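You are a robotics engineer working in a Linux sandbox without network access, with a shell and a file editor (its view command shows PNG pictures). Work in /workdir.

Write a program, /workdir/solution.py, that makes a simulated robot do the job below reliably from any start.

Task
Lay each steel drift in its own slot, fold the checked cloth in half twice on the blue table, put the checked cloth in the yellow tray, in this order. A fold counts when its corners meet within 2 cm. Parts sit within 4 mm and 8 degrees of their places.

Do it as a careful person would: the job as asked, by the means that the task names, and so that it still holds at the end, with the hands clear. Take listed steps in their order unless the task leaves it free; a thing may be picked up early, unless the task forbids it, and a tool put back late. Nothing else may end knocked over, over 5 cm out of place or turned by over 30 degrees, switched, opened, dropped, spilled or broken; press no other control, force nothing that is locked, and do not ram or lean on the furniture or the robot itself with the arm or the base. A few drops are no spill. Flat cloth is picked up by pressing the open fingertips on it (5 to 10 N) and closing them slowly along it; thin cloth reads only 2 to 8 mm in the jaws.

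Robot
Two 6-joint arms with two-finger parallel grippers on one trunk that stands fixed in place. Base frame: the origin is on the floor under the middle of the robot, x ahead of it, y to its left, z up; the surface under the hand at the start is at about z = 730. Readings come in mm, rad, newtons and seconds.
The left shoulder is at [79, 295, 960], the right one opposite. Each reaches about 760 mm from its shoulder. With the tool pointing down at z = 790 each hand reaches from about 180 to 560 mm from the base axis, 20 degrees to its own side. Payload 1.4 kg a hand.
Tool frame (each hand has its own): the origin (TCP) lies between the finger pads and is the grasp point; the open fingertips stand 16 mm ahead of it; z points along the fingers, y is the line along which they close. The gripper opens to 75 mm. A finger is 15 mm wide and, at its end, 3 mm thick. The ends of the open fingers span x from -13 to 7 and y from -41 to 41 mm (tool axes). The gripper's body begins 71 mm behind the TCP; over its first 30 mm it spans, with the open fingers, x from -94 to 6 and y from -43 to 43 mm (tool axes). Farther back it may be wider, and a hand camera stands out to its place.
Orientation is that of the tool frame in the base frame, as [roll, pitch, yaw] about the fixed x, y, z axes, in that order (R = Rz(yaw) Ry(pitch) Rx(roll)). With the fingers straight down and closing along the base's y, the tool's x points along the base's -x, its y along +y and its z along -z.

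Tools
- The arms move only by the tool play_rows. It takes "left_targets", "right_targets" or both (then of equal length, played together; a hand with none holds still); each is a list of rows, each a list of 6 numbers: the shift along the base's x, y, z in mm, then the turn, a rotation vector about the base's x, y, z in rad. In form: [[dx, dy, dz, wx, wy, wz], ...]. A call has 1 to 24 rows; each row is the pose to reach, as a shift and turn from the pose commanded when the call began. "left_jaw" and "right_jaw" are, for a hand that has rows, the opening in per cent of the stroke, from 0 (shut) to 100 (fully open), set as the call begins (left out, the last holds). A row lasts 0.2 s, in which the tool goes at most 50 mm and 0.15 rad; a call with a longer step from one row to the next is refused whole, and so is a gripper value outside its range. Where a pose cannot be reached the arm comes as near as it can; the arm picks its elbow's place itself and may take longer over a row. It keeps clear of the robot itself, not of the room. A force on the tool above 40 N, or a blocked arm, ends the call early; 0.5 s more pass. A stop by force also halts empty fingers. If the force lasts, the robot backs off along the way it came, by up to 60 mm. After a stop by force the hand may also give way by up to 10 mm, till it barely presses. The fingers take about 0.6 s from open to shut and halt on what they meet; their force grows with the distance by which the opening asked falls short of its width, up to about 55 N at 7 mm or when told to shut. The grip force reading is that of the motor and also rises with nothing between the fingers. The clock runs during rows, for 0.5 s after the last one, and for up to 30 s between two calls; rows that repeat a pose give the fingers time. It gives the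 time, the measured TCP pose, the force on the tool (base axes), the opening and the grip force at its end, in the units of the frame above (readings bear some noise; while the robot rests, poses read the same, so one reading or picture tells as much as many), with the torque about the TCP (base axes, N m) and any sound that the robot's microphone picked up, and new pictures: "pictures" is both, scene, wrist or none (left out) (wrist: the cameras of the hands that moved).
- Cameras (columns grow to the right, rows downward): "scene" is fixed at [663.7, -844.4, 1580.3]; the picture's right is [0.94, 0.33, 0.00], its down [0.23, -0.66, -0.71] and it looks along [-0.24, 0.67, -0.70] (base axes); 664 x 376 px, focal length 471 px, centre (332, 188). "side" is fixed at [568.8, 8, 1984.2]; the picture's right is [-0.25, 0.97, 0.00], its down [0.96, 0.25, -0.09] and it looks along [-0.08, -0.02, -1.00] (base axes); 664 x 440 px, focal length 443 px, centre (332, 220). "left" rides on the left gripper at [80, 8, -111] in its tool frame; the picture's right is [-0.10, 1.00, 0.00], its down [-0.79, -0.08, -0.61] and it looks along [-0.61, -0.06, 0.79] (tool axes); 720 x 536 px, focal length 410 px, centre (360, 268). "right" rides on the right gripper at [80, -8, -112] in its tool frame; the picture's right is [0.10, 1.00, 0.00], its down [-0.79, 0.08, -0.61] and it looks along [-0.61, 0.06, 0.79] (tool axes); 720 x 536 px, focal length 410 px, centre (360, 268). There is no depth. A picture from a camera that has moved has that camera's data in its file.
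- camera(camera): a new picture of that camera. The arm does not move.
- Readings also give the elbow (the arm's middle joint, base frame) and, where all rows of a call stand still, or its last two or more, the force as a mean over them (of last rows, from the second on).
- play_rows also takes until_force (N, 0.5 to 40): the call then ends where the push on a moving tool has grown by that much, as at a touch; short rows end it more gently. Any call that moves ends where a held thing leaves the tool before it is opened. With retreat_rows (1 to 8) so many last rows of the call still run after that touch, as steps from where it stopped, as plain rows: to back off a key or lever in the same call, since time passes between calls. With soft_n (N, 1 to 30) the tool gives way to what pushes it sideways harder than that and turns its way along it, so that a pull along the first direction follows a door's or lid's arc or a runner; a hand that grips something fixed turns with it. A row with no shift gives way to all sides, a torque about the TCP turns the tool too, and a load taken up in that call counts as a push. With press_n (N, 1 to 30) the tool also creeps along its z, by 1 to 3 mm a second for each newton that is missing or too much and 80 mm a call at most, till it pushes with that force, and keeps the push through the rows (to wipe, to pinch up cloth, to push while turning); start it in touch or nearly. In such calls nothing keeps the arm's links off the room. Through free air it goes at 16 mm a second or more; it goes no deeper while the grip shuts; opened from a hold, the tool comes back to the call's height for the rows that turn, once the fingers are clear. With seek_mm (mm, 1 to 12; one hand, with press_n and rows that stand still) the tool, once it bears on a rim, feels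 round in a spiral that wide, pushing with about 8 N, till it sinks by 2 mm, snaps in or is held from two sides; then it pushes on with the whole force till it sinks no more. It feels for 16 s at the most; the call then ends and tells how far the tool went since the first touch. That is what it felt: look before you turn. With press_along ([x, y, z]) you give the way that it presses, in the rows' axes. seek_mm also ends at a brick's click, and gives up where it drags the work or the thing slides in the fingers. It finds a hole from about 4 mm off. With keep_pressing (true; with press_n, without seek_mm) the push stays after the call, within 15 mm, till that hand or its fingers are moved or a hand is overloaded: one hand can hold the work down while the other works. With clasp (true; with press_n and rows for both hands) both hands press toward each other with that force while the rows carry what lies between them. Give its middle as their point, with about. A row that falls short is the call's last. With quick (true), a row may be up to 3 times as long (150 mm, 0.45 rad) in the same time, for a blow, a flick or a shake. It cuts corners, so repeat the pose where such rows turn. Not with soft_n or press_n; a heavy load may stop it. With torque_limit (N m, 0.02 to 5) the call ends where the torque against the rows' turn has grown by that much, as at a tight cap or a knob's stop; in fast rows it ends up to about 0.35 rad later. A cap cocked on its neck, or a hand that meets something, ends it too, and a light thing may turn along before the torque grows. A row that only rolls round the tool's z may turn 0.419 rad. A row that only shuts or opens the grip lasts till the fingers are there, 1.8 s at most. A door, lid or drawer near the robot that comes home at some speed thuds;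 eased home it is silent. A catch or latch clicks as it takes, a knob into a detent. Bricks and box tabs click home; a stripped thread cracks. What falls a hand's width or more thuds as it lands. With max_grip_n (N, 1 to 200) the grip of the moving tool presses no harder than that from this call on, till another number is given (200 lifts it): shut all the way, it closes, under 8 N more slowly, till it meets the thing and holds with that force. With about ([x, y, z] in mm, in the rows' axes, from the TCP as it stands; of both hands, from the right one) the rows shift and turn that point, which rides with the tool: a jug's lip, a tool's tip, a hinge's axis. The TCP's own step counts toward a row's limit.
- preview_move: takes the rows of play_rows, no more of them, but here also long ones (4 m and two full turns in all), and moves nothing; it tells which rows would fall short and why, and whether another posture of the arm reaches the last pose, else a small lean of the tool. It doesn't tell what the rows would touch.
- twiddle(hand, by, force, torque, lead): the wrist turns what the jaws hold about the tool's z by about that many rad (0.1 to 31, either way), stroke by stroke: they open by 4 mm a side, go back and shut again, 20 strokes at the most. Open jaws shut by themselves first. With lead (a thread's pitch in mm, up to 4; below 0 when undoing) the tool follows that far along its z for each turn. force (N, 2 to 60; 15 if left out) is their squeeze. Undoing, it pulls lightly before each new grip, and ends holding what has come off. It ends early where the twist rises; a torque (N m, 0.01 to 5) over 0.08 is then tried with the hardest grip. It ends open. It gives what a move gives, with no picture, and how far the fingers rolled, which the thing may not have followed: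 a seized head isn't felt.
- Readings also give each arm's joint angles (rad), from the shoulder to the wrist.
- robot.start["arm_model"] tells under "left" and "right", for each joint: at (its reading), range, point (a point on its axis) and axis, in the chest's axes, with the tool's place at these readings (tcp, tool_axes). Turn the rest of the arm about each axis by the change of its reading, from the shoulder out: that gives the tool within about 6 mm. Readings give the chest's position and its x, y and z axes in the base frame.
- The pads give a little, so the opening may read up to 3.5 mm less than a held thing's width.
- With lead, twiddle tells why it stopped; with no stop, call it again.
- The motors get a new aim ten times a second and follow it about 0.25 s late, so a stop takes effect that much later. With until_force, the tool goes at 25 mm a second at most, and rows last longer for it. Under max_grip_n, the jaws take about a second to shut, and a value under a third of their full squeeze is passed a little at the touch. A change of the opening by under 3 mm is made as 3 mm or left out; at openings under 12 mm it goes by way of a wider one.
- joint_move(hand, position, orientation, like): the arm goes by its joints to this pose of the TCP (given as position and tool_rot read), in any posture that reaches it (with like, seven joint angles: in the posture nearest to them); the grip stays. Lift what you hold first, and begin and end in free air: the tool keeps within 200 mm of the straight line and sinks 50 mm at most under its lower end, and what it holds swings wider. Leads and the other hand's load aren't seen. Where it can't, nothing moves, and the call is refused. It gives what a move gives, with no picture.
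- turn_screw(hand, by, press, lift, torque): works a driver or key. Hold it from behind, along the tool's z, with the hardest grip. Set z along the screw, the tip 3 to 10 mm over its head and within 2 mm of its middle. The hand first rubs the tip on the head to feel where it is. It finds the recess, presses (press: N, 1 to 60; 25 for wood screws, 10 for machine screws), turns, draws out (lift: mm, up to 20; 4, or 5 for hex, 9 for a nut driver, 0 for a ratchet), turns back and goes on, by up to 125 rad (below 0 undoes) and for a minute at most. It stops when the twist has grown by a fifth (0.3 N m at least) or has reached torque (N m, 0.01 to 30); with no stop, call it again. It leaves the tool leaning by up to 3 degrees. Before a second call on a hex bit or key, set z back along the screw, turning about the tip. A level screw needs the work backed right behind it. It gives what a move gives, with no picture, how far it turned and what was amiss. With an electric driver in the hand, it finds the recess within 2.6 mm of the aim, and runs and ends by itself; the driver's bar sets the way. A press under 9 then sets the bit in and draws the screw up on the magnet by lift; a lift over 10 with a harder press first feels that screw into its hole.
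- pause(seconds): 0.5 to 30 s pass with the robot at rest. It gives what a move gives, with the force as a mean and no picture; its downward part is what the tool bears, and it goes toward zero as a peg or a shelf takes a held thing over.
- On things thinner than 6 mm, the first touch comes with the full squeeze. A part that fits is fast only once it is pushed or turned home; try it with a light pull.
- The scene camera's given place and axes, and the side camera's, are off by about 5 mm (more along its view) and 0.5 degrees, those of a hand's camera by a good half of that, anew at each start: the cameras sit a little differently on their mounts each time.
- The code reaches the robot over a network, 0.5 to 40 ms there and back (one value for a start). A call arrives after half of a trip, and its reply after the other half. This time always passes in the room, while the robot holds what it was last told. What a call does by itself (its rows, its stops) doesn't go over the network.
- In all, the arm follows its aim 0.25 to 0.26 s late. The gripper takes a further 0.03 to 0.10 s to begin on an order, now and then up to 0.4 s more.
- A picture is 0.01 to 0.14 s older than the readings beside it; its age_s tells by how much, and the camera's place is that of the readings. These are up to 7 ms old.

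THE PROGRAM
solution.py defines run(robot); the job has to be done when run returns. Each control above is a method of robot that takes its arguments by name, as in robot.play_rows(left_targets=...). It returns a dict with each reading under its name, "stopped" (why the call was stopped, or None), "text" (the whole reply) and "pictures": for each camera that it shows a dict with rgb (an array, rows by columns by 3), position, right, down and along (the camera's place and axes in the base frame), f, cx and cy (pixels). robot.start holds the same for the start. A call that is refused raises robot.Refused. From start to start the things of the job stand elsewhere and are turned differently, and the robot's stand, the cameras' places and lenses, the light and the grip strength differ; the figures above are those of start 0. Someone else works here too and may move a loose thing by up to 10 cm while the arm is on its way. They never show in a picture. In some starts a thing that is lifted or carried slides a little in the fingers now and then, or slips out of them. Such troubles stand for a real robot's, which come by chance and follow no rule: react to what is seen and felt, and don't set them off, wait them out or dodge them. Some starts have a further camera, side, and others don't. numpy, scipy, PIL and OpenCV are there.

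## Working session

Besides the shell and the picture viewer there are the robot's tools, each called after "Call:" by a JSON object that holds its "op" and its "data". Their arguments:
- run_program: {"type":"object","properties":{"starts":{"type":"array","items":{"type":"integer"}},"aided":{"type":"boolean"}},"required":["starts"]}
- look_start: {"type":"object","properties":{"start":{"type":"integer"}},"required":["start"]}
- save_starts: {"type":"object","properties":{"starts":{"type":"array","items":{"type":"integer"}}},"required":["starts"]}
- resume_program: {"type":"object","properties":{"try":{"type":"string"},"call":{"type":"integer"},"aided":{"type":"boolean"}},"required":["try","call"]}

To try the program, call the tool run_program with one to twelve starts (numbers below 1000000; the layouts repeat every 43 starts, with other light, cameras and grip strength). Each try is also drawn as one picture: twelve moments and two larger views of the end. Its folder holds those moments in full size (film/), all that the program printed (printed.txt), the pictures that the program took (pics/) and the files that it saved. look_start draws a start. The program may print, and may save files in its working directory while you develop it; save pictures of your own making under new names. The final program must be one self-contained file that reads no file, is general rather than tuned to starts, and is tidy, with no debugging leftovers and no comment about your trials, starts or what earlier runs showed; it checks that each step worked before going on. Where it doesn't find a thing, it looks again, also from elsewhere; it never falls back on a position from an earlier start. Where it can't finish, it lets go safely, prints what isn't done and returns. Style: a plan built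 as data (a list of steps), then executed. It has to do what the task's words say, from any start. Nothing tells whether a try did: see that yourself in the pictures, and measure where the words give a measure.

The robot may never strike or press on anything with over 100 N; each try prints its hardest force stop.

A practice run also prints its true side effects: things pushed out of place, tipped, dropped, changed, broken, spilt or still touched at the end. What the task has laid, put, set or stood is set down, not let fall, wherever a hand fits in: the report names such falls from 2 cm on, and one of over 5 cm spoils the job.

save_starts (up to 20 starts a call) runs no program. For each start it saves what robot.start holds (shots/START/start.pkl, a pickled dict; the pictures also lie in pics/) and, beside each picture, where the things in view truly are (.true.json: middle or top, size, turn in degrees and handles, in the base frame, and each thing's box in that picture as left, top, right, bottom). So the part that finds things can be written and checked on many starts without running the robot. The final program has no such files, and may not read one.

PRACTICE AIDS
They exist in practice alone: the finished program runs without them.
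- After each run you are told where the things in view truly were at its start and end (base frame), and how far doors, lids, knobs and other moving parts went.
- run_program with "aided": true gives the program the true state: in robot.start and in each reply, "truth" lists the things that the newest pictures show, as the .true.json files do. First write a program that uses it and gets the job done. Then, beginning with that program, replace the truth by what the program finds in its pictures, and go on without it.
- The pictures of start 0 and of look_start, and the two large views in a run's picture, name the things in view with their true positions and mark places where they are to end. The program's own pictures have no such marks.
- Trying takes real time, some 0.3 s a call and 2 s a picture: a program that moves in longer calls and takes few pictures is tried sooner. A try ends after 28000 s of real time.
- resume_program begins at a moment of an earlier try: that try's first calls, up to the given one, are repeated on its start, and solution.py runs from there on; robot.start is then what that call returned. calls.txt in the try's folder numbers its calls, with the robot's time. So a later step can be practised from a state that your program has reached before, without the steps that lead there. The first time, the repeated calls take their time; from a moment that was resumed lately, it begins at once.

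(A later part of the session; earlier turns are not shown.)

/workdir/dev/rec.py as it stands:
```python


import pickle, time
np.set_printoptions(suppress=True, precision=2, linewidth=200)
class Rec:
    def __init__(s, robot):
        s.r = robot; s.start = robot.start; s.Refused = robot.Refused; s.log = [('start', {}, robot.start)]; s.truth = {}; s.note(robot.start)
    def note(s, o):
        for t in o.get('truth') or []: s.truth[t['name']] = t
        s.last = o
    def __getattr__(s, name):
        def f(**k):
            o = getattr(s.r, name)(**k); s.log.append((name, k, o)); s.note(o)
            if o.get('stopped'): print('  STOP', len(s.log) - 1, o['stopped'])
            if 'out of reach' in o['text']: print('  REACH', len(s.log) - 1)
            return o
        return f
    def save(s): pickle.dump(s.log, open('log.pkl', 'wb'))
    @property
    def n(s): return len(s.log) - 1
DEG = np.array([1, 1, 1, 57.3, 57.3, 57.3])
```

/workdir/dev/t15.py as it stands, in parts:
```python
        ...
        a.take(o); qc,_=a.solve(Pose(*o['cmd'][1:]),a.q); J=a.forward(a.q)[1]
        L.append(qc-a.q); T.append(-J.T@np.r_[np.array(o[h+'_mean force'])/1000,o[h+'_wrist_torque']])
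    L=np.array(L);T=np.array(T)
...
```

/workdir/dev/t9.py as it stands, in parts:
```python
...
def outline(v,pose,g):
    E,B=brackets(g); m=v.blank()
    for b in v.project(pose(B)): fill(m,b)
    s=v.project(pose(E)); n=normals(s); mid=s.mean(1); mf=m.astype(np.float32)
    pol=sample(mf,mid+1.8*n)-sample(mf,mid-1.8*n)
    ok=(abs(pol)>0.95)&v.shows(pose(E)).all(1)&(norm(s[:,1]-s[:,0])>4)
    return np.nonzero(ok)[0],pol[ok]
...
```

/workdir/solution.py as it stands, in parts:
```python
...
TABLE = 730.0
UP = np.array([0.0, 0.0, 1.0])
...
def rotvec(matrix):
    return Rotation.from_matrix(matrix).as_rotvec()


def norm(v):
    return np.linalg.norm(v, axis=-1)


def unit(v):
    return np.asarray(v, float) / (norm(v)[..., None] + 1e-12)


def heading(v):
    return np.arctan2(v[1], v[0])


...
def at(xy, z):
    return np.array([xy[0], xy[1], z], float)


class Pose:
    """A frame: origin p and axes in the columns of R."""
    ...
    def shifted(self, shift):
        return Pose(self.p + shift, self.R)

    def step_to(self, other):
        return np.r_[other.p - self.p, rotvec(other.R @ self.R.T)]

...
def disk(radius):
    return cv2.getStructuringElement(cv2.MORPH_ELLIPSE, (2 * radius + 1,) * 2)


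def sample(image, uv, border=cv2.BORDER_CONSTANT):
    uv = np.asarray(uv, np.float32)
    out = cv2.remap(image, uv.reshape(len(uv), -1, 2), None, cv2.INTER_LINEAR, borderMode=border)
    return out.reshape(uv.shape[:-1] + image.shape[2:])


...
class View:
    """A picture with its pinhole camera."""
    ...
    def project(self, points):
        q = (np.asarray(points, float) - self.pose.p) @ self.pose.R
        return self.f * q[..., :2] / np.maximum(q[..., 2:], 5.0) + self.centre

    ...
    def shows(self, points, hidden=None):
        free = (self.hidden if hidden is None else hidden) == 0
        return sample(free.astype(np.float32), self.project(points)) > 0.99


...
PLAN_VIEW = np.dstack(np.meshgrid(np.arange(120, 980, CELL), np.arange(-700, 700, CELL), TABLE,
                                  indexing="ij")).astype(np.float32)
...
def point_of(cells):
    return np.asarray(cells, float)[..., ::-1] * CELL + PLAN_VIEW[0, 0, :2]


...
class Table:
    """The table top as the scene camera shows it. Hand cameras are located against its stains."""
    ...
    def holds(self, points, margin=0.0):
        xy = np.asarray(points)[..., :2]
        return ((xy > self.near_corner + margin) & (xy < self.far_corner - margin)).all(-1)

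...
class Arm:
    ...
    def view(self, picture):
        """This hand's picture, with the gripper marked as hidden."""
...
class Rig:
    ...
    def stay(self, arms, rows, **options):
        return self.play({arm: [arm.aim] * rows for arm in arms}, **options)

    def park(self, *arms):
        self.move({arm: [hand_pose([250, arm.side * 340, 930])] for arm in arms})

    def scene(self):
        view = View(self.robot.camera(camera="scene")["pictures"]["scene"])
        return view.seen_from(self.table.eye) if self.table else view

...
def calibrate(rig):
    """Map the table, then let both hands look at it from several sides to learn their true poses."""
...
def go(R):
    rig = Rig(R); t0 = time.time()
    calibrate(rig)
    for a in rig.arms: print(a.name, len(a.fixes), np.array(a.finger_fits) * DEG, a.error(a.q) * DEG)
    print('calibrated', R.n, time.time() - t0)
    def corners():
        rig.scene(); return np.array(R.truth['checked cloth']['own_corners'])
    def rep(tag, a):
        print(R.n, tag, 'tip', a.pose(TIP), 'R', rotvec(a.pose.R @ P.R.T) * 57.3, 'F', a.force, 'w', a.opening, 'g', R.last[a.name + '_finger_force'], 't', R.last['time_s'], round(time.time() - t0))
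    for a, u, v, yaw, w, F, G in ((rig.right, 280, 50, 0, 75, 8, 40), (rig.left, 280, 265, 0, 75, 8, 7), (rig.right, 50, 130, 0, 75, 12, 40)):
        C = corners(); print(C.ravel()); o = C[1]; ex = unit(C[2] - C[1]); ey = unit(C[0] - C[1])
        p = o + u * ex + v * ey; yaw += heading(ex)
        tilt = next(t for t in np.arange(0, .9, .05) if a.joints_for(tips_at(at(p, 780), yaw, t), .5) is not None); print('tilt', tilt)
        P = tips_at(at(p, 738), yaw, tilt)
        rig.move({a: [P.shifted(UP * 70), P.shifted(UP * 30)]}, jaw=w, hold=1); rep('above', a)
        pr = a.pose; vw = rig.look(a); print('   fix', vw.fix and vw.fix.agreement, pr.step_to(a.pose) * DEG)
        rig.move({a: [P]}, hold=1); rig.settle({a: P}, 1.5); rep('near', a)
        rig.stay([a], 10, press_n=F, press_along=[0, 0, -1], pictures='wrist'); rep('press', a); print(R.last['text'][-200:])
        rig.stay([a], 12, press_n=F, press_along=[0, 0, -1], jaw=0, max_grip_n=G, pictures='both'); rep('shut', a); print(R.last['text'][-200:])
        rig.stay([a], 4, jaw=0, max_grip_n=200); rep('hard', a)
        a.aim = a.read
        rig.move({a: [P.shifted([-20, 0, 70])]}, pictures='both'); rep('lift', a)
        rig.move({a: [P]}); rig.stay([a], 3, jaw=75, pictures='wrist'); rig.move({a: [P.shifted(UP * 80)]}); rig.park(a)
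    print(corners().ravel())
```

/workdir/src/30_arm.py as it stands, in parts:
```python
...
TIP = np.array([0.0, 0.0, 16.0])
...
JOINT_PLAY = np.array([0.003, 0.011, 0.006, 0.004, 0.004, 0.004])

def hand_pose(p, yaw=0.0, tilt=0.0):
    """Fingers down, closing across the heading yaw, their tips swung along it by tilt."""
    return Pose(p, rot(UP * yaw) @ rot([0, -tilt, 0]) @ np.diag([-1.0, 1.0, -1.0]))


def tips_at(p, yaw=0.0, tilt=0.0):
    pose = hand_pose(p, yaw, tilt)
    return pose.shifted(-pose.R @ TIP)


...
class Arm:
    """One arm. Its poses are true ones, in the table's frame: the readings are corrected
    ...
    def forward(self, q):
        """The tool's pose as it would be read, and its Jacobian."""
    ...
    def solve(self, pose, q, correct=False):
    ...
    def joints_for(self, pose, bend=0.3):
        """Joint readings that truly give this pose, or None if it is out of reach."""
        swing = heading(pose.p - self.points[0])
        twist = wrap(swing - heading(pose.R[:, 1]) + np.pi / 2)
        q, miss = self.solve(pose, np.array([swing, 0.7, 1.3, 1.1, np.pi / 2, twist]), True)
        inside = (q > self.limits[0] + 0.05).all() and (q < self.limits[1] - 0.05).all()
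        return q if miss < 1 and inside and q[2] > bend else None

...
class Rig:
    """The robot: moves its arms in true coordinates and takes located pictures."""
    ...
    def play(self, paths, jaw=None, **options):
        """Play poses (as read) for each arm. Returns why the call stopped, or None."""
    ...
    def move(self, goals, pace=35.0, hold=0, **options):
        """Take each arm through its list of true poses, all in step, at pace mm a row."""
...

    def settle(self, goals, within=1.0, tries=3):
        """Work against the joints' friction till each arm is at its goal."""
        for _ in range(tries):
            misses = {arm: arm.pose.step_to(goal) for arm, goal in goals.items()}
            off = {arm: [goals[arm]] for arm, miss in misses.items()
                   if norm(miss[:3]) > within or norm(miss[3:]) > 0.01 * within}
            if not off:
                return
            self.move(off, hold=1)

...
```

```bash
cd /workdir; sed -i "s/o\[h+'_mean force'\]/o.get(h+'_mean force',o[h+'_ft_force'])/g" dev/t15.py; python3 dev/t15.py
```

```text
runs/006_start26 left [  2.56  -7.6   23.14 -26.72   0.99   2.13] [ 0.03 -0.37  0.6  -0.55  0.05  0.24] [0.25 0.33 0.6  0.48 0.09 0.04]
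runs/006_start26 right [ 2.2  -9.48 15.88  1.51  2.62  5.  ] [ 0.07 -0.38  0.25  0.01  0.22  0.52] [0.13 0.28 0.56 0.43 0.07 0.08]
runs/006_start6 left [  7.59  -6.16  36.42 -31.75   2.13   1.36] [ 0.1  -0.28  0.62 -0.56  0.11  0.16] [0.25 0.32 0.58 0.46 0.09 0.04]
runs/006_start6 right [ -6.64  -4.77  48.04 -19.67   1.37   3.16] [-0.15 -0.27  0.84 -0.25  0.09  0.29] [0.18 0.22 0.53 0.43 0.07 0.06]
runs/006_start1 left [  9.19  -2.8   20.49 -25.99  -0.03   3.74] [ 0.11 -0.13  0.48 -0.56 -0.    0.39] [0.3  0.33 0.55 0.45 0.1  0.04]
runs/006_start1 right [ 25.26 -25.27  31.15 -26.05  -9.21   4.01] [ 0.59 -0.82  0.66 -0.51 -0.5   0.36] [0.19 0.36 0.66 0.47 0.09 0.06]
[  1.2   -0.32 -60.82  -0.     0.     0.01]
[-2.88 96.99  1.38 24.27 -8.22 -4.21] [ 0.11  4.15  1.79 -0.07 -0.06  0.03] [ -37.61   42.75 1302.41   -3.08    7.52   -5.94] [-3.23, -0.88, 8.32] [0.01, 0.03, 0.01]
[ -1.63   3.25 -75.87   0.01   0.01   0.  ]
[ -1.99 104.57 -17.61  54.51  -9.49  -1.44] [ 0.16  3.7   1.82  0.23 -0.3   0.06] [ -81.88   35.35 -103.55    4.19   31.14  -41.21] [-2.14, 1.33, 6.83] [0.01, 0.01, 0.0]
```

```bash
cd /workdir; python3 - <<'E'
s=open('src/30_arm.py').read()
s=s.replace('''

def hand_pose(''','''JOINT_STIFFNESS = np.array([50.0, 50.0, 50.0, 10.0, 10.0, 10.0]) * 1000


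def hand_pose(''',1)
s=s.replace('''    def settle(self''','''    def press(self, goals, force, rows=4, **options):
        """Bear down at these poses: each soft joint is told to go as much farther as its share of the force."""
        paths = {}
        for arm, pose in goals.items():
            q = arm.joints_for(pose, 0.15)
            bend = -force * arm.forward(q)[1][2] / JOINT_STIFFNESS
            start, end = arm.solve(arm.aim, arm.q)[0], q + bend + JOINT_PLAY * np.clip(bend / 0.01, -1, 1)
            paths[arm] = [arm.forward(start + (end - start) * t)[0] for t in np.arange(1, rows + 1) / rows]
        return self.play({arm: path + path[-1:] for arm, path in paths.items()}, **options)

    def settle(self''')
open('src/30_arm.py','w').write(s)
E
cat >> dev/rec.py <<'E'
import os
def dump_rig(rig, name='rig.pkl'):
    def enc(o):
        if isinstance(o, Pose): return ('Pose', o.p, o.R)
        if isinstance(o, (list, tuple)): return [enc(x) for x in o]
        return o
    pickle.dump([{k: enc(v) for k, v in vars(o).items()} for o in rig.arms + [rig.table]], open(name, 'wb'))
def load_rig(R, path):
    def dec(o):
        if isinstance(o, tuple): return Pose(*o[1:])
        if isinstance(o, list): return [dec(x) for x in o]
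        return o
    objs = [object.__new__(c) for c in (Arm, Arm, Table)]
    for o, d in zip(objs, pickle.load(open(path, 'rb'))): vars(o).update({k: dec(v) for k, v in d.items()})
    rig = object.__new__(Rig); rig.robot = R; rig.left, rig.right = rig.arms = objs[:2]; rig.table = objs[2]; rig.pictures = {}
    return rig
def ticket(name):
    for i in range(1000):
        try: os.mkdir(f'/workdir/dev/tickets/{name}_{i}'); return i
        except FileExistsError: pass
def run(robot):
    R = Rec(robot)
    try: go(R)
    finally: R.save()
E
mkdir -p dev/tickets; chmod 777 dev/tickets
cat > dev/e5.py <<'E'
def go(R):
    print(os.getcwd(), os.path.exists('/workdir/dev/rec.py'))
    try: print('ticket', ticket('a'))
    except Exception as e: print(e)
    rig = Rig(R); t0 = time.time()
    calibrate(rig); dump_rig(rig); print('calibrated', R.n)
    def rep(tag, a):
        print(R.n, tag, 'tip', a.pose(TIP), 'R', rotvec(a.pose.R @ P.R.T) * 57.3, 'F', np.array(R.last.get(a.name + '_mean force', a.force)), 'lag', (a.solve(a.aim, a.q)[0] - a.q) * 1000)
    a = rig.right
    for p, tilt in (([690, -350], .5), ([600, -330], .2), ([285, -150], 0), ([285, -150], .5)):
        P = tips_at(at(p, 730), 0, tilt)
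        if a.joints_for(P) is None: print('no', p); continue
        rig.move({a: [P.shifted(UP * 70), P.shifted(UP * 30)]}, hold=1); rep('above', a)
        rig.move({a: [P.shifted(UP * 4)]}, hold=1); rig.settle({a: P.shifted(UP * 4)}, 1.5); rep('near', a)
        for F in (2, 5, 8, 12): rig.press({a: P}, F); rep(F, a)
        rig.move({a: [P.shifted(UP * 80)]}); rep('up', a)
E
cat src/[1-4]*.py dev/rec.py dev/e5.py > solution.py
```

```text
(no output)
```

Call:
{"op": "run_program", "data": {"starts": [0], "aided": true}}

```text
start 0: the program crashed; ended at 39 s after 22 calls; force stops 0; side effects: none; picture: runs/009_start0/film.png
truly, at the start (base frame, mm): long drift middle [384.0, 187.0, 738.0], turned 103.0 degrees; medium drift middle [362.0, 377.0, 738.0], turned -97.0 degrees; short drift middle [303.0, 168.0, 738.0], turned 123.0 degrees; stubby drift middle [432.0, 330.0, 738.0], turned -136.0 degrees; tiny drift middle [458.0, 145.0, 738.0], turned -45.0 degrees; checked cloth middle [493.0, -95.0, 731.0], its own corners [[316.0, 38.0, 731.0], [361.0, -270.0, 731.0], [673.0, -228.0, 731.0], [628.0, 84.0, 731.0]], 100% lying open; blue table top [545.0, -15.0, 730.0], turned -90.0 degrees; yellow tray top [422.0, -390.0, 734.0], turned -96.0 degrees; yellow tray middle [422.0, -390.0, 745.0], turned -96.0 degrees
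truly, at the end (base frame, mm): long drift middle [384.0, 187.0, 738.0], turned 103.0 degrees; medium drift middle [362.0, 377.0, 738.0], turned -97.0 degrees; short drift middle [303.0, 168.0, 738.0], turned 123.0 degrees; stubby drift middle [432.0, 330.0, 738.0], turned -136.0 degrees; tiny drift middle [458.0, 145.0, 738.0], turned -45.0 degrees; checked cloth middle [493.0, -95.0, 731.0], its own corners [[316.0, 38.0, 731.0], [361.0, -270.0, 731.0], [673.0, -228.0, 731.0], [628.0, 84.0, 731.0]], 100% lying open; blue table top [545.0, -15.0, 730.0], turned -90.0 degrees; yellow tray top [422.0, -390.0, 734.0], turned -96.0 degrees; yellow tray middle [422.0, -390.0, 745.0], turned -96.0 degrees
/workdir/runs/009_start0 True
ticket 0
calibrated 22
no [690, -350]
Traceback (most recent call last):
  File "solution.py", line 697, in run
    try: go(R)
         ~~^^^
  File "solution.py", line 711, in go
    rig.move({a: [P.shifted(UP * 70), P.shifted(UP * 30)]}, hold=1); rep('above', a)
    ~~~~~~~~^^^^^^^^^^^^^^^^^^^^^^^^^^^^^^^^^^^^^^^^^^^^^^^^^^^^^^^
  File "solution.py", line 545, in move
    raise Trouble(f"a pose is out of the {arm.name} arm's reach")
<run_path>.Trouble: a pose is out of the right arm's reach
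```

```bash
cd /workdir; head -20 runs/009_start0/printed.txt; ls runs/009_start0; ls dev/tickets
```

```text
/workdir/runs/009_start0 True
ticket 0
calibrated 22
no [690, -350]
Traceback (most recent call last):
  File "solution.py", line 697, in run
    try: go(R)
         ~~^^^
  File "solution.py", line 711, in go
    rig.move({a: [P.shifted(UP * 70), P.shifted(UP * 30)]}, hold=1); rep('above', a)
    ~~~~~~~~^^^^^^^^^^^^^^^^^^^^^^^^^^^^^^^^^^^^^^^^^^^^^^^^^^^^^^^
  File "solution.py", line 545, in move
    raise Trouble(f"a pose is out of the {arm.name} arm's reach")
<run_path>.Trouble: a pose is out of the right arm's reach
calls.txt
film
film.png
log.pkl
pics
printed.txt
rig.pkl
solution.py
a_0
```

```bash
cd /workdir; cat > dev/ld.py <<'E'
import pickle,glob,sys,time
for f in sorted(glob.glob('/workdir/src/[1-8]*.py')): exec(open(f).read())
exec(open('/workdir/dev/rec.py').read())
E
cat > dev/t16.py <<'E'
exec(open('dev/ld.py').read())
o=pickle.load(open('shots/0/start.pkl','rb')); a=Arm('right',o)
for z in (730,800,900,980):
    print(z,[(t,[(min(v),max(v)) if v else None for v in [[r for r in range(120,800,10) if a.joints_for(tips_at([60+r,-300,z],0,np.radians(t)),.5) is not None]]][0]) for t in (-30,-15,0,15,30,45,60,75)])
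E
python3 dev/t16.py; cat runs/009_start0/calls.txt | tail -3
```

```text
730 [(-30, (120, 340)), (-15, (120, 420)), (0, (120, 480)), (15, (140, 550)), (30, (210, 620)), (45, (270, 680)), (60, (360, 720)), (75, (510, 750))]
800 [(-30, (120, 310)), (-15, (120, 400)), (0, (120, 470)), (15, (120, 540)), (30, (160, 610)), (45, (260, 670)), (60, (320, 730)), (75, (450, 760))]
900 [(-30, (120, 210)), (-15, (120, 330)), (0, (120, 430)), (15, (120, 510)), (30, (120, 580)), (45, (130, 650)), (60, (200, 720)), (75, (350, 760))]
980 [(-30, None), (-15, None), (0, (120, 340)), (15, (120, 470)), (30, (120, 540)), (45, (120, 620)), (60, (150, 690)), (75, (230, 750))]
20 35.0 s play_rows
21 35.8 s play_rows
22 39.2 s play_rows
```

```bash
cd /workdir; cat > dev/e5.py <<'E'
def go(R):
    rig = load_rig(R, '/workdir/runs/009_start0/rig.pkl')
    def rep(tag, a):
        print(R.n, tag, 'tip', a.pose(TIP), 'R', rotvec(a.pose.R @ P.R.T) * 57.3, 'F', np.array(R.last.get(a.name + '_mean force', a.force)), 'lag', (a.solve(a.aim, a.q)[0] - a.q) * 1000)
    a = rig.right
    for p, tilt in (([660, -330], .5), ([585, -330], .25), ([285, -150], 0), ([305, -200], .5)):
        P = tips_at(at(p, 730), 0, tilt)
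        if a.joints_for(P) is None: print('no', p); continue
        rig.move({a: [P.shifted(UP * 70), P.shifted(UP * 30)]}, hold=1); rep('above', a)
        rig.move({a: [P.shifted(UP * 4)]}, hold=1); rig.settle({a: P.shifted(UP * 4)}, 1.5); rep('near', a)
        for F in (2, 5, 8, 12): rig.press({a: P}, F); rep(F, a)
        rig.move({a: [P.shifted(UP * 80)]}); rep('up', a)
E
cat src/[1-4]*.py dev/rec.py dev/e5.py > solution.py
```

```text
(no output)
```

Call:
{"op": "resume_program", "data": {"try": "009_start0", "call": 22, "aided": true}}

```text
start 0: the program ran to its end; ended at 91 s after 39 calls; force stops 0; side effects: none; picture: runs/010_start0/film.png
truly, at the start (base frame, mm): long drift middle [384.0, 187.0, 738.0], turned 103.0 degrees; medium drift middle [362.0, 377.0, 738.0], turned -97.0 degrees; short drift middle [303.0, 168.0, 738.0], turned 123.0 degrees; stubby drift middle [432.0, 330.0, 738.0], turned -136.0 degrees; tiny drift middle [458.0, 145.0, 738.0], turned -45.0 degrees; checked cloth middle [493.0, -95.0, 731.0], its own corners [[316.0, 38.0, 731.0], [361.0, -270.0, 731.0], [673.0, -228.0, 731.0], [628.0, 84.0, 731.0]], 100% lying open; blue table top [545.0, -15.0, 730.0], turned -90.0 degrees; yellow tray top [422.0, -390.0, 734.0], turned -96.0 degrees; yellow tray middle [422.0, -390.0, 745.0], turned -96.0 degrees
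truly, at the end (base frame, mm): long drift middle [384.0, 187.0, 738.0], turned 103.0 degrees; medium drift middle [362.0, 377.0, 738.0], turned -97.0 degrees; short drift middle [303.0, 168.0, 738.0], turned 123.0 degrees; stubby drift middle [432.0, 330.0, 738.0], turned -136.0 degrees; tiny drift middle [458.0, 145.0, 738.0], turned -45.0 degrees; checked cloth middle [493.0, -95.0, 731.0], its own corners [[316.0, 38.0, 731.0], [361.0, -270.0, 731.0], [673.0, -228.0, 731.0], [628.0, 84.0, 731.0]], 100% lying open; blue table top [545.0, -15.0, 730.0], turned -90.0 degrees; yellow tray top [422.0, -390.0, 734.0], turned -96.0 degrees; yellow tray middle [422.0, -390.0, 745.0], turned -96.0 degrees
.96  762.5 ] R [-0.14 -0.36  0.19] F [-1.3 -0.4  0.4] lag [-1.94 19.35 -0.77  0.75  3.05  0.77]
14 near tip [ 585.99 -330.16  733.38] R [ 0.07 -0.22 -0.07] F [-0.2  0.7 -0.5] lag [ -1.47 -15.1   -6.44 -10.26  -4.49   1.16]
15 2 tip [ 584.78 -329.56  729.9 ] R [-0.04 -0.16 -0.04] F [ 0.9 -0.1  6.8] lag [-1.01 36.11  5.57 14.42 -1.99 -1.28]
16 5 tip [ 584.25 -329.95  729.  ] R [-0.04 -0.05 -0.04] F [ 0.7  0.2 10.3] lag [-0.24 64.58 20.93 22.8  -3.37 -0.12]
17 8 tip [ 583.82 -329.26  727.79] R [-0.05  0.07 -0.04] F [-0.8  0.  15.1] lag [-1.59 92.54 36.   29.67 -5.3  -0.99]
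18 12 tip [ 583.09 -329.31  726.31] R [0.06 0.18 0.05] F [ 0.7  0.1 20.5] lag [ -0.74 131.03  54.09  40.08  -4.9    1.34]
19 up tip [ 586.51 -329.24  811.72] R [ 0.02 -0.35  0.12] F [ 3.7  0.1 -0.8] lag [-2.11 -9.57 -2.41  5.17 -4.06  1.89]
20 above tip [ 282.85 -150.09  759.69] R [-0.15  0.35 -0.12] F [0.3 0.5 1.1] lag [ 0.44  9.97  4.28 -7.86  4.79 -0.66]
24 near tip [ 283.49 -150.9   733.39] R [-0.04  0.03  0.06] F [ 0.4 -0.1  0.4] lag [-0.28 12.85 -1.45  7.62 -4.61 -3.29]
25 2 tip [ 281.54 -152.22  728.53] R [-0.45  0.54  0.16] F [-0.7 -0.5  5.3] lag [ -1.    17.12   2.18 -12.77   3.12   2.02]
26 5 tip [ 281.63 -152.52  728.04] R [-0.45  0.54  0.11] F [-0.7 -1.4  8.2] lag [  0.15  30.66  11.81 -22.47  10.97   2.31]
27 8 tip [ 281.31 -152.37  727.75] R [-0.27  0.6   0.17] F [ 0.2 -1.9 12.5] lag [  0.94  45.31  17.2  -30.46  19.95   4.28]
28 12 tip [ 280.98 -152.2   727.26] R [-0.04  0.71  0.17] F [ 2.1 -0.6 19.3] lag [  2.61  63.95  25.2  -41.65  31.9    6.16]
29 up tip [ 287.47 -154.81  809.74] R [-1.32 -0.67 -0.26] F [0.8 1.4 0. ] lag [  5.52 -10.53  -5.79   2.17   6.16   4.61]
  REACH 30
30 above tip [ 305.96 -199.04  797.3 ] R [ 0.36 -0.29  0.05] F [ 0.1  1.1 -0.1] lag [0. 0. 0. 0. 0. 0.]
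  REACH 31
  REACH 32
  REACH 33
  REACH 34
34 near tip [ 305.76 -199.28  797.1 ] R [ 0.26 -0.29 -0.01] F [0.8 0.7 0.8] lag [0. 0. 0. 0. 0. 0.]
  REACH 35
35 2 tip [ 305.76 -199.28  797.1 ] R [ 0.26 -0.29 -0.01] F [0.1 0.7 0.6] lag [0. 0. 0. 0. 0. 0.]
  REACH 36
36 5 tip [ 305.66 -199.28  797.1 ] R [ 0.26 -0.29 -0.01] F [0.6 0.9 1. ] lag [0. 0. 0. 0. 0. 0.]
  REACH 37
37 8 tip [ 305.66 -199.38  797.  ] R [ 0.26 -0.29 -0.01] F [ 0.8  0.2 -0.3] lag [0. 0. 0. 0. 0. 0.]
  REACH 38
38 12 tip [ 306.09 -199.17  797.01] R [ 0.36 -0.4  -0.06] F [-0.2  0.7  0.5] lag [0. 0. 0. 0. 0. 0.]
39 up tip [ 303.65 -203.01  807.89] R [-0.47 -0.03 -0.03] F [ 0.5  0.3 -0.4] lag [  3.06 -10.83 -17.04  12.79  -1.68   1.75]
```

```bash
cd /workdir; head -12 runs/010_start0/printed.txt; python3 -c "
import pickle
l=pickle.load(open('runs/010_start0/log.pkl','rb')); print(l[30][2]['text'][:900]); print(l[31][2]['text'][:300])"
```

```text
1 above tip [ 660.09 -330.41  761.28] R [-0.02 -0.11 -0.12] F [ 0.4 -0.2  1.2] lag [ 3.48 15.    2.54 -2.64 -5.    2.65]
5 near tip [ 659.82 -329.41  734.29] R [ 0.07  0.3  -0.01] F [-0.6 -0.1  1.2] lag [ 1.32 10.97 -6.34  8.62 -4.48  3.38]
6 2 tip [ 657.76 -329.92  730.89] R [-0.08  0.59 -0.03] F [-1.3  0.9  6.9] lag [-0.66 35.33 23.36  4.06 -2.53  0.24]
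7 5 tip [ 657.41 -329.61  729.41] R [-0.18  0.41 -0.02] F [-1.4  0.6 10.4] lag [-1.64 74.1  26.77 43.06 -4.77  0.55]
8 8 tip [ 656.44 -330.71  728.1 ] R [-0.13  0.7  -0.17] F [-1.3 -0.5 15.4] lag [  0.41 104.74  50.16  61.99  -4.94   0.26]
9 12 tip [ 654.91 -330.18  725.81] R [-0.13  0.87 -0.05] F [-4.9  0.5 21.7] lag [ -0.28 152.01  64.76 101.14  -5.04   2.02]
10 up tip [ 661.16 -329.33  810.27] R [ 0.24 -0.22  0.26] F [2.6 0.1 0.3] lag [  0.24 -12.96  -2.36   6.02   1.28   4.35]
11 above tip [ 585.69 -330.96  762.5 ] R [-0.14 -0.36  0.19] F [-1.3 -0.4  0.4] lag [-1.94 19.35 -0.77  0.75  3.05  0.77]
14 near tip [ 585.99 -330.16  733.38] R [ 0.07 -0.22 -0.07] F [-0.2  0.7 -0.5] lag [ -1.47 -15.1   -6.44 -10.26  -4.49   1.16]
15 2 tip [ 584.78 -329.56  729.9 ] R [-0.04 -0.16 -0.04] F [ 0.9 -0.1  6.8] lag [-1.01 36.11  5.57 14.42 -1.99 -1.28]
16 5 tip [ 584.25 -329.95  729.  ] R [-0.04 -0.05 -0.04] F [ 0.7  0.2 10.3] lag [-0.24 64.58 20.93 22.8  -3.37 -0.12]
17 8 tip [ 583.82 -329.26  727.79] R [-0.05  0.07 -0.04] F [-0.8  0.  15.1] lag [-1.59 92.54 36.   29.67 -5.3  -0.99]
time_s: 84.4
left_position: [236.1, 345.3, 932.3]
left_tool_rot: [-3.134, -0.045, -3.131]
left_ft_force: [0.4, -0.6, -0.5]
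left_wrist_torque: [0.01, -0.02, 0.0]
left_gripper_width: 75.0
left_finger_force: 0.0
left_joint angles: [-0.204, -0.119, 0.0, 2.136, 1.168, 1.573, -0.194]
left_elbow: [48.9, 298.1, 1222.0]
right_position: [296.5, -197.8, 813.9]
right_tool_rot: [-3.138, 0.525, -3.129]
right_ft_force: [0.1, 1.1, -0.1]
right_wrist_torque: [0.02, -0.02, 0.01]
right_gripper_width: 75.0
right_finger_force: 0.1
right_joint angles: [0.492, -0.059, 0.0, 2.653, 0.075, 1.808, 0.424]
right_elbow: [63.9, -297.9, 1224.0]
right hand out of reach, approached as far as the arm can: row 5 (row 5: the arm would meet the robot's body; short by 17.0 mm and 0.0 rad)
right joints allow a turn about the tool's z of: [1.745, -2.618]
chest position: [-0.2, 0.0, 960.0]
chest axes: [[1.0, 0.0, 0.0], [0.0, 1.0,
time_s: 85.1
left_position: [236.1, 345.4, 932.3]
left_tool_rot: [-3.134, -0.045, -3.131]
left_ft_force: [0.5, 0.7, -0.7]
left_wrist_torque: [0.03, -0.01, 0.02]
left_gripper_width: 75.0
left_finger_force: 0.0
left_joint angles: [-0.204, -0.119, 0.0, 2.136, 1.168, 1.573, -0.194]
left_elbow: [48.9, 29
```

View /workdir/runs/010_start0/film.png

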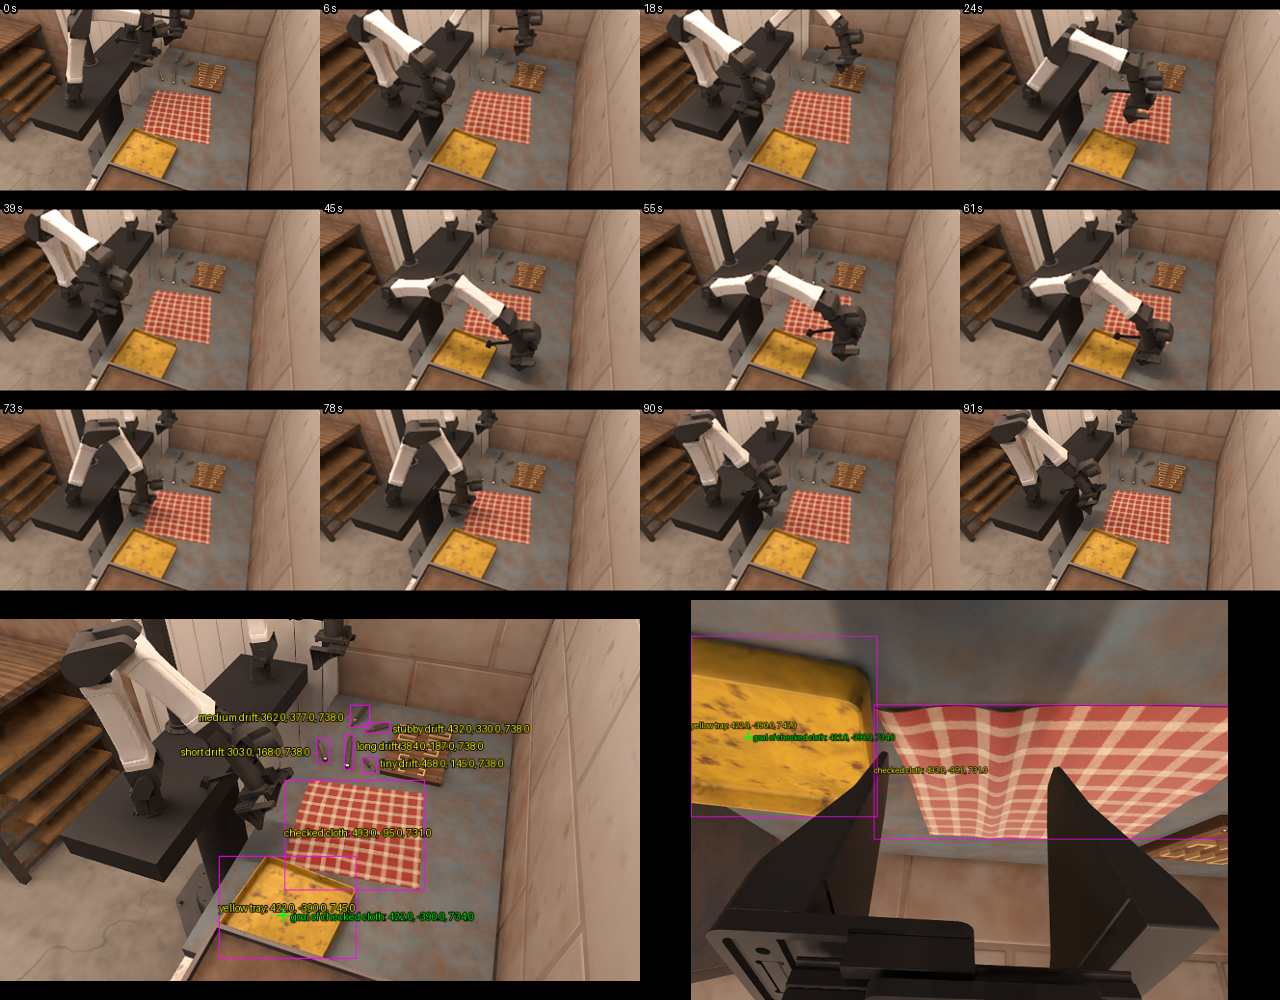

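```bash
cd /workdir; sed -i 's/\[50.0, 50.0, 50.0, 10.0, 10.0, 10.0\]/[75.0, 75.0, 75.0, 15.0, 15.0, 15.0]/' src/30_arm.py
cat > dev/e6.py <<'E'
import re
def go(R):
    rig = load_rig(R, '/workdir/runs/009_start0/rig.pkl'); out = []
    for a in rig.arms:
      for y in (300, 100):
        for yaw in (-90, -45, 0, 45, 90):
          for tilt in (0, 20, 40):
            for z in (730, 790, 850):
                P = [tips_at([x, a.side * y, zz], np.radians(yaw), np.radians(tilt)) for x, zz in ((420, 850), (420, z), (150, z))]
                if a.joints_for(P[1]) is None or (a is rig.left and z != 730): continue
                o = R.r.preview_move(**{a.name + '_targets': [a.aim.step_to(p).tolist() for p in P]})
                out.append((a.name, y, yaw, tilt, z, o['text']))
    pickle.dump(out, open('prev.pkl', 'wb'))
    for o in out[:3] + out[-2:]: print(o)
E
cat src/[1-4]*.py dev/rec.py dev/e6.py > solution.py
cat > dev/t17.py <<'E'
exec(open('dev/ld.py').read())
rows=[]
for s in (5,6,10,11,14):
    o=pickle.load(open(f'shots/{s}/start.pkl','rb')); v=View(o['pictures']['scene']); t=Table(v)
    L=sample(v.log,v.project(PLAN_VIEW))[40:320,120:480]; ref=np.median(sample(v.log,v.project(PLAN_VIEW))[t.weight>0],0); D=L-ref
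    g=lambda a,lo,hi: cv2.applyColorMap(np.clip((a-lo)/(hi-lo)*255,0,255).astype(np.uint8),cv2.COLORMAP_JET)
    rows.append(np.hstack([sample(v.rgb,v.project(PLAN_VIEW))[40:320,120:480,::-1],g(D[...,0],-.5,1),g(D[...,0]-D[...,1],-.5,1),g(D[...,1]-D[...,2],-.5,1),g(2*D[...,0]-2*D[...,1]+D[...,2],-.5,1.5)]))
cv2.imwrite('dev/m1.png',np.vstack(rows))
E
python3 dev/t17.py
```

```text
(no output)
```

Call:
{"op": "resume_program", "data": {"try": "009_start0", "call": 22, "aided": true}}

```text
start 0: the program ran to its end; ended at 44 s after 110 calls; force stops 0; side effects: none; picture: runs/011_start0/film.png
truly, at the start (base frame, mm): long drift middle [384.0, 187.0, 738.0], turned 103.0 degrees; medium drift middle [362.0, 377.0, 738.0], turned -97.0 degrees; short drift middle [303.0, 168.0, 738.0], turned 123.0 degrees; stubby drift middle [432.0, 330.0, 738.0], turned -136.0 degrees; tiny drift middle [458.0, 145.0, 738.0], turned -45.0 degrees; checked cloth middle [493.0, -95.0, 731.0], its own corners [[316.0, 38.0, 731.0], [361.0, -270.0, 731.0], [673.0, -228.0, 731.0], [628.0, 84.0, 731.0]], 100% lying open; blue table top [545.0, -15.0, 730.0], turned -90.0 degrees; yellow tray top [422.0, -390.0, 734.0], turned -96.0 degrees; yellow tray middle [422.0, -390.0, 745.0], turned -96.0 degrees
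truly, at the end (base frame, mm): long drift middle [384.0, 187.0, 738.0], turned 103.0 degrees; medium drift middle [362.0, 377.0, 738.0], turned -97.0 degrees; short drift middle [303.0, 168.0, 738.0], turned 123.0 degrees; stubby drift middle [432.0, 330.0, 738.0], turned -136.0 degrees; tiny drift middle [458.0, 145.0, 738.0], turned -45.0 degrees; checked cloth middle [493.0, -95.0, 731.0], its own corners [[316.0, 38.0, 731.0], [361.0, -270.0, 731.0], [673.0, -228.0, 731.0], [628.0, 84.0, 731.0]], 100% lying open; blue table top [545.0, -15.0, 730.0], turned -90.0 degrees; yellow tray top [422.0, -390.0, 734.0], turned -96.0 degrees; yellow tray middle [422.0, -390.0, 745.0], turned -96.0 degrees
('left', 300, -90, 0, 730, "left hand would fall short: row 3 (row 3: the arm would meet the robot's body; short by 78.0 mm and 0.0 rad; no clear posture reaches the last pose from here)")
('left', 300, -90, 20, 730, "left hand would fall short: row 3 (row 3: the arm would meet the robot's body; short by 78.0 mm and 0.0 rad; no clear posture reaches the last pose from here)")
('left', 300, -90, 40, 730, 'left hand would fall short: row 3 (row 3: joint 6 at its end (1 is at the shoulder); short by 110.0 mm and 0.0 rad; no clear posture reaches the last pose from here)')
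('right', 100, 90, 40, 790, "right hand would fall short: row 3 (row 3: the arm would meet the robot's body; short by 77.0 mm and 0.0 rad; no clear posture reaches the last pose from here)")
('right', 100, 90, 40, 850, "right hand would fall short: row 3 (row 3: the arm would meet the robot's body; short by 58.0 mm and 0.0 rad; no clear posture reaches the last pose from here; it does with the tool turned by [0.0, 0.401, 0.332] rad about the base axes)")
```

View /workdir/dev/m1.png

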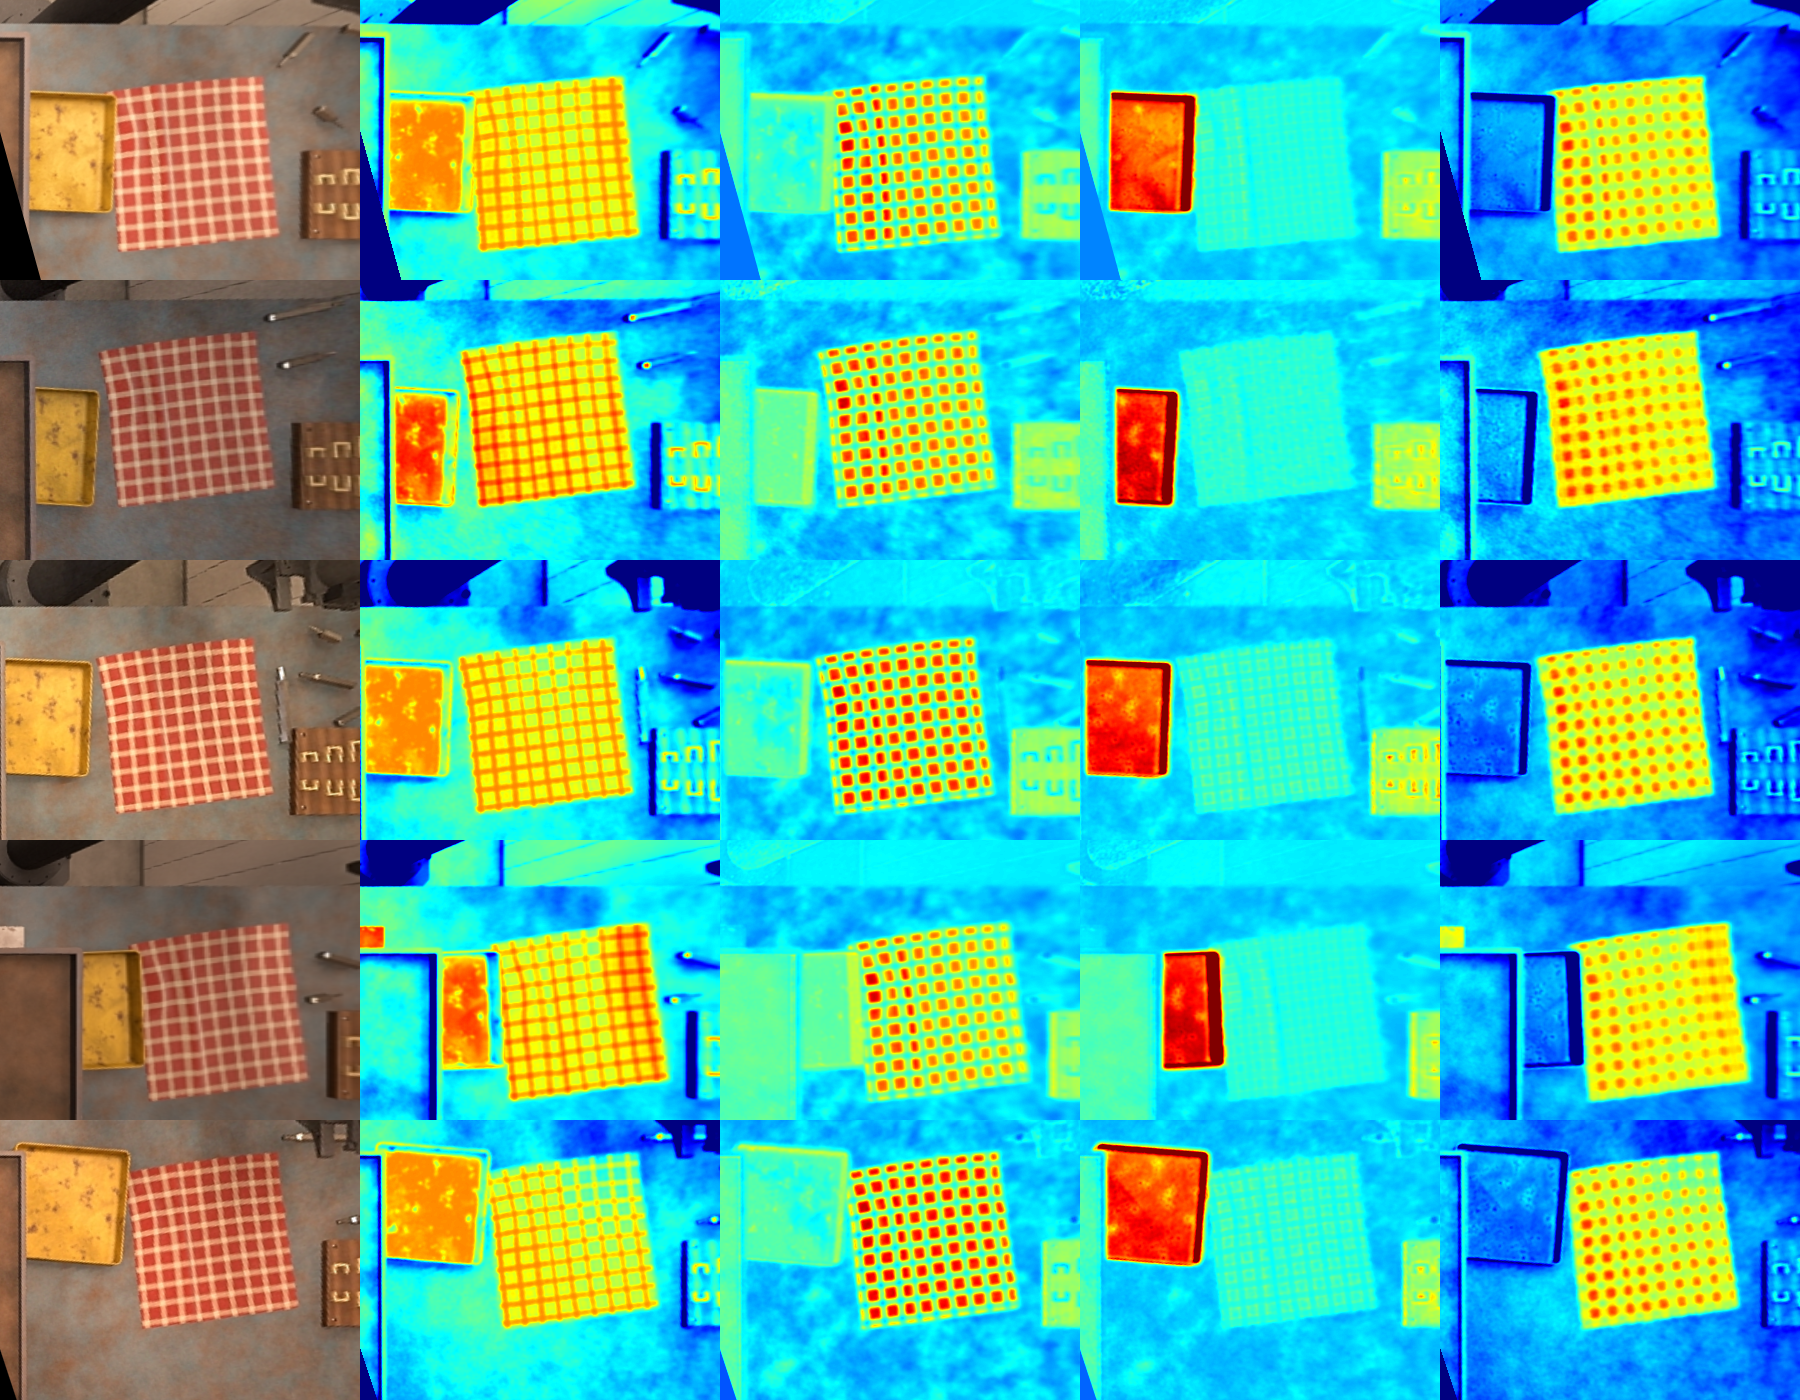

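```bash
cd /workdir; cat > dev/t18.py <<'E'
exec(open('dev/ld.py').read()); import re
D=pickle.load(open('runs/011_start0/prev.pkl','rb'))
T={}
for n,y,yaw,tilt,z,t in D:
    m=re.search(r'row 3: (.*?); short by ([\d.]+)',t)
    T.setdefault((n,y,z),[]).append(f"{yaw}/{tilt}:"+((('' if 'body' in m[1] else 'j')+str(150+round(float(m[2])))) if m else 'ok'))
for k,v in T.items(): print(k,' '.join(v))
E
python3 dev/t18.py
cat > src/60_cloth.py <<'E'


# ---------------------------------------------------------------- the cloth

def plan_colours(table, view, z=TABLE + 1):
    """The picture as a plan view, in log colours measured from those of the bare table."""
    points = PLAN_VIEW + np.float32([0, 0, z - TABLE])
    colours, shown = sample(view.log, view.project(points)), view.shows(points)
    bare = shown & (table.weight > 0)
    return (colours - np.median(colours[bare if bare.any() else shown], 0)) * shown[..., None]


def largest(mask, worth):
    count, labels = cv2.connectedComponents(mask.astype(np.uint8))
    sums = np.bincount(labels.ravel(), (worth * mask).ravel(), count)
    return (labels == sums.argmax()) & (sums.max() > 0)


def cloth_mask(table, view):
    red, green, blue = np.moveaxis(plan_colours(table, view), 2, 0)
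    mask = ((2 * red - 2 * green + blue > 0.36) & table.holds(PLAN_VIEW, -5)).astype(np.uint8)
    mask = cv2.morphologyEx(cv2.morphologyEx(mask, cv2.MORPH_CLOSE, disk(2)), cv2.MORPH_OPEN, disk(3))
    return largest(mask, red - green > 0.45)


def outline_of(mask):
    contours = cv2.findContours(mask.astype(np.uint8), cv2.RETR_EXTERNAL, cv2.CHAIN_APPROX_NONE)[0]
    return point_of(max(contours, key=len)[:, 0])


def four_corners(outline):
    """Corners of a four-sided outline: near right, far right, far left, near left."""
    box = cv2.boxPoints(cv2.minAreaRect(outline.astype(np.float32))).astype(float)
    turn = np.arctan2(*(box - box.mean(0)).T[::-1])
    box = box[np.argsort(turn)]
    lines = []
    for a, b in zip(box, np.roll(box, -1, 0)):
        along = unit(b - a)
        out = np.array([along[1], -along[0]])
        t, depth = (outline - a) @ along / norm(b - a), (a - outline) @ out
        vx, vy, x, y = cv2.fitLine(outline[(abs(t - 0.5) < 0.4) & (depth < 35)].astype(np.float32),
                                   cv2.DIST_HUBER, 0, 0.01, 0.01).ravel()
        lines.append([-vy, vx, vx * y - vy * x])
    lines = np.array(lines)
    return np.array([np.linalg.solve(lines[[i - 1, i], :2], lines[[i - 1, i], 2]) for i in range(4)])


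def pinch(rig, goals, opening, force=7.0):
    """Press the open fingertips on the cloth and close them. Tells which hands hold cloth."""
    rig.move({arm: [pose.shifted(UP * 70), pose.shifted(UP * 25)] for arm, pose in goals.items()}, jaw=opening)
    low = {arm: pose.shifted(UP * 10) for arm, pose in goals.items()}
    rig.move({arm: [pose] for arm, pose in low.items()}, hold=1)
    rig.settle(low, 1.5, 2)
    rig.press(goals, force - 2)
    rig.stay(goals, 8, jaw=0, max_grip_n=60)
    return {arm: arm.opening > 1.5 for arm in goals}
E
cat > dev/e7.py <<'E'
def go(R):
    rig = load_rig(R, '/workdir/runs/009_start0/rig.pkl')
    def truth(tag):
        R.camera(camera='side'); print(R.n, tag, np.array(R.truth['checked cloth']['own_corners']).ravel(), R.truth['checked cloth'].get('top_z'))
    def rep(tag):
        print(R.n, tag, *[f"{a.pose(TIP)} w {a.opening} F {a.force}" for a in rig.arms])
    C = four_corners(outline_of(cloth_mask(rig.table, rig.scene()))); print(C.ravel())
    W, IN, SIDE = 50, 10, 8
    ex = unit(C[1] - C[0] + C[2] - C[3]); ey = np.array([-ex[1], ex[0]]); yaw = heading(ex)
    G = {}; paths = {}
    for a, far, near in ((rig.right, C[1], C[0]), (rig.left, C[2], C[3])):
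        p = far - ex * IN - a.side * ey * (W / 2 + SIDE); q = near + ex * IN - a.side * ey * (W / 2 + SIDE)
        tilt = next(t for t in np.arange(0, .9, .05) if a.joints_for(tips_at(at(p, 800), yaw, t), .45) is not None); print('tilt', tilt)
        G[a] = tips_at(at(p, 731), yaw, tilt); L = norm(p - q) / 2
        paths[a] = [tips_at(at(p + (q - p) * s, 731 + h), yaw, tilt * (1 - s) + 0.35 * s) for s, h in ((0.02, 25), (.15, 70), (.35, 110), (.55, 115), (.75, 80), (.9, 40), (1, 15))]
    print(pinch(rig, G, W)); rep('pinched'); rig.stay(rig.arms, 1, pictures='both')
    rig.move({a: p[:3] for a, p in paths.items()}, pace=15, pictures='scene'); rep('up')
    rig.move({a: p[3:5] for a, p in paths.items()}, pace=15, pictures='scene'); rep('over')
    rig.move({a: p[5:] for a, p in paths.items()}, pace=15, pictures='both'); rep('down'); truth('held')
    rig.stay(rig.arms, 4, jaw=40, pictures='scene'); truth('open')
    rig.move({a: [p[-1].shifted(UP * 100)] for a, p in paths.items()}); rig.park(*rig.arms); rig.scene(); truth('end')
E
cat src/[1-6]*.py dev/rec.py dev/e7.py > solution.py
```

```text
('left', 300, 730) -90/0:228 -90/20:228 -90/40:j260 -45/0:231 -45/20:265 -45/40:278 0/0:258 0/20:309 0/40:325 45/0:242 45/20:279 45/40:292 90/20:227 90/40:j261
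('left', 100, 730) -90/0:227 -90/20:228 -90/40:228 -45/0:231 -45/20:266 -45/40:278 0/0:259 0/20:307 0/40:326 45/0:242 45/20:280 45/40:292
('right', 300, 730) -90/0:227 -90/20:227 -90/40:j260 -45/0:242 -45/20:279 -45/40:291 0/0:258 0/20:309 0/40:325 45/0:231 45/20:265 45/40:276 90/0:228 90/20:228 90/40:j263
('right', 300, 790) -90/0:227 -90/20:228 -90/40:j260 -45/0:212 -45/20:229 -45/40:296 0/0:221 0/20:248 0/40:332 45/0:212 45/20:230 45/40:282 90/0:227 90/20:228 90/40:j263
('right', 300, 850) -90/0:208 -90/20:208 -90/40:j260 -45/0:198 -45/20:201 -45/40:205 0/0:226 0/20:273 0/40:272 45/0:198 45/20:201 45/40:205 90/0:208 90/20:208 90/40:j263
('right', 100, 730) -90/0:j350 -45/0:242 -45/20:280 -45/40:291 0/0:259 0/20:307 0/40:326 45/0:232 45/20:266 45/40:276 90/0:228 90/20:228 90/40:228
('right', 100, 790) -90/0:j352 -45/0:212 -45/20:229 -45/40:296 0/0:173 0/20:197 0/40:332 45/0:212 45/20:231 45/40:282 90/0:227 90/20:228 90/40:227
('right', 100, 850) -90/0:j351 -45/0:199 -45/20:201 -45/40:j227 0/0:171 0/20:174 0/40:180 45/0:199 45/20:201 45/40:205 90/0:208 90/20:208 90/40:208
```

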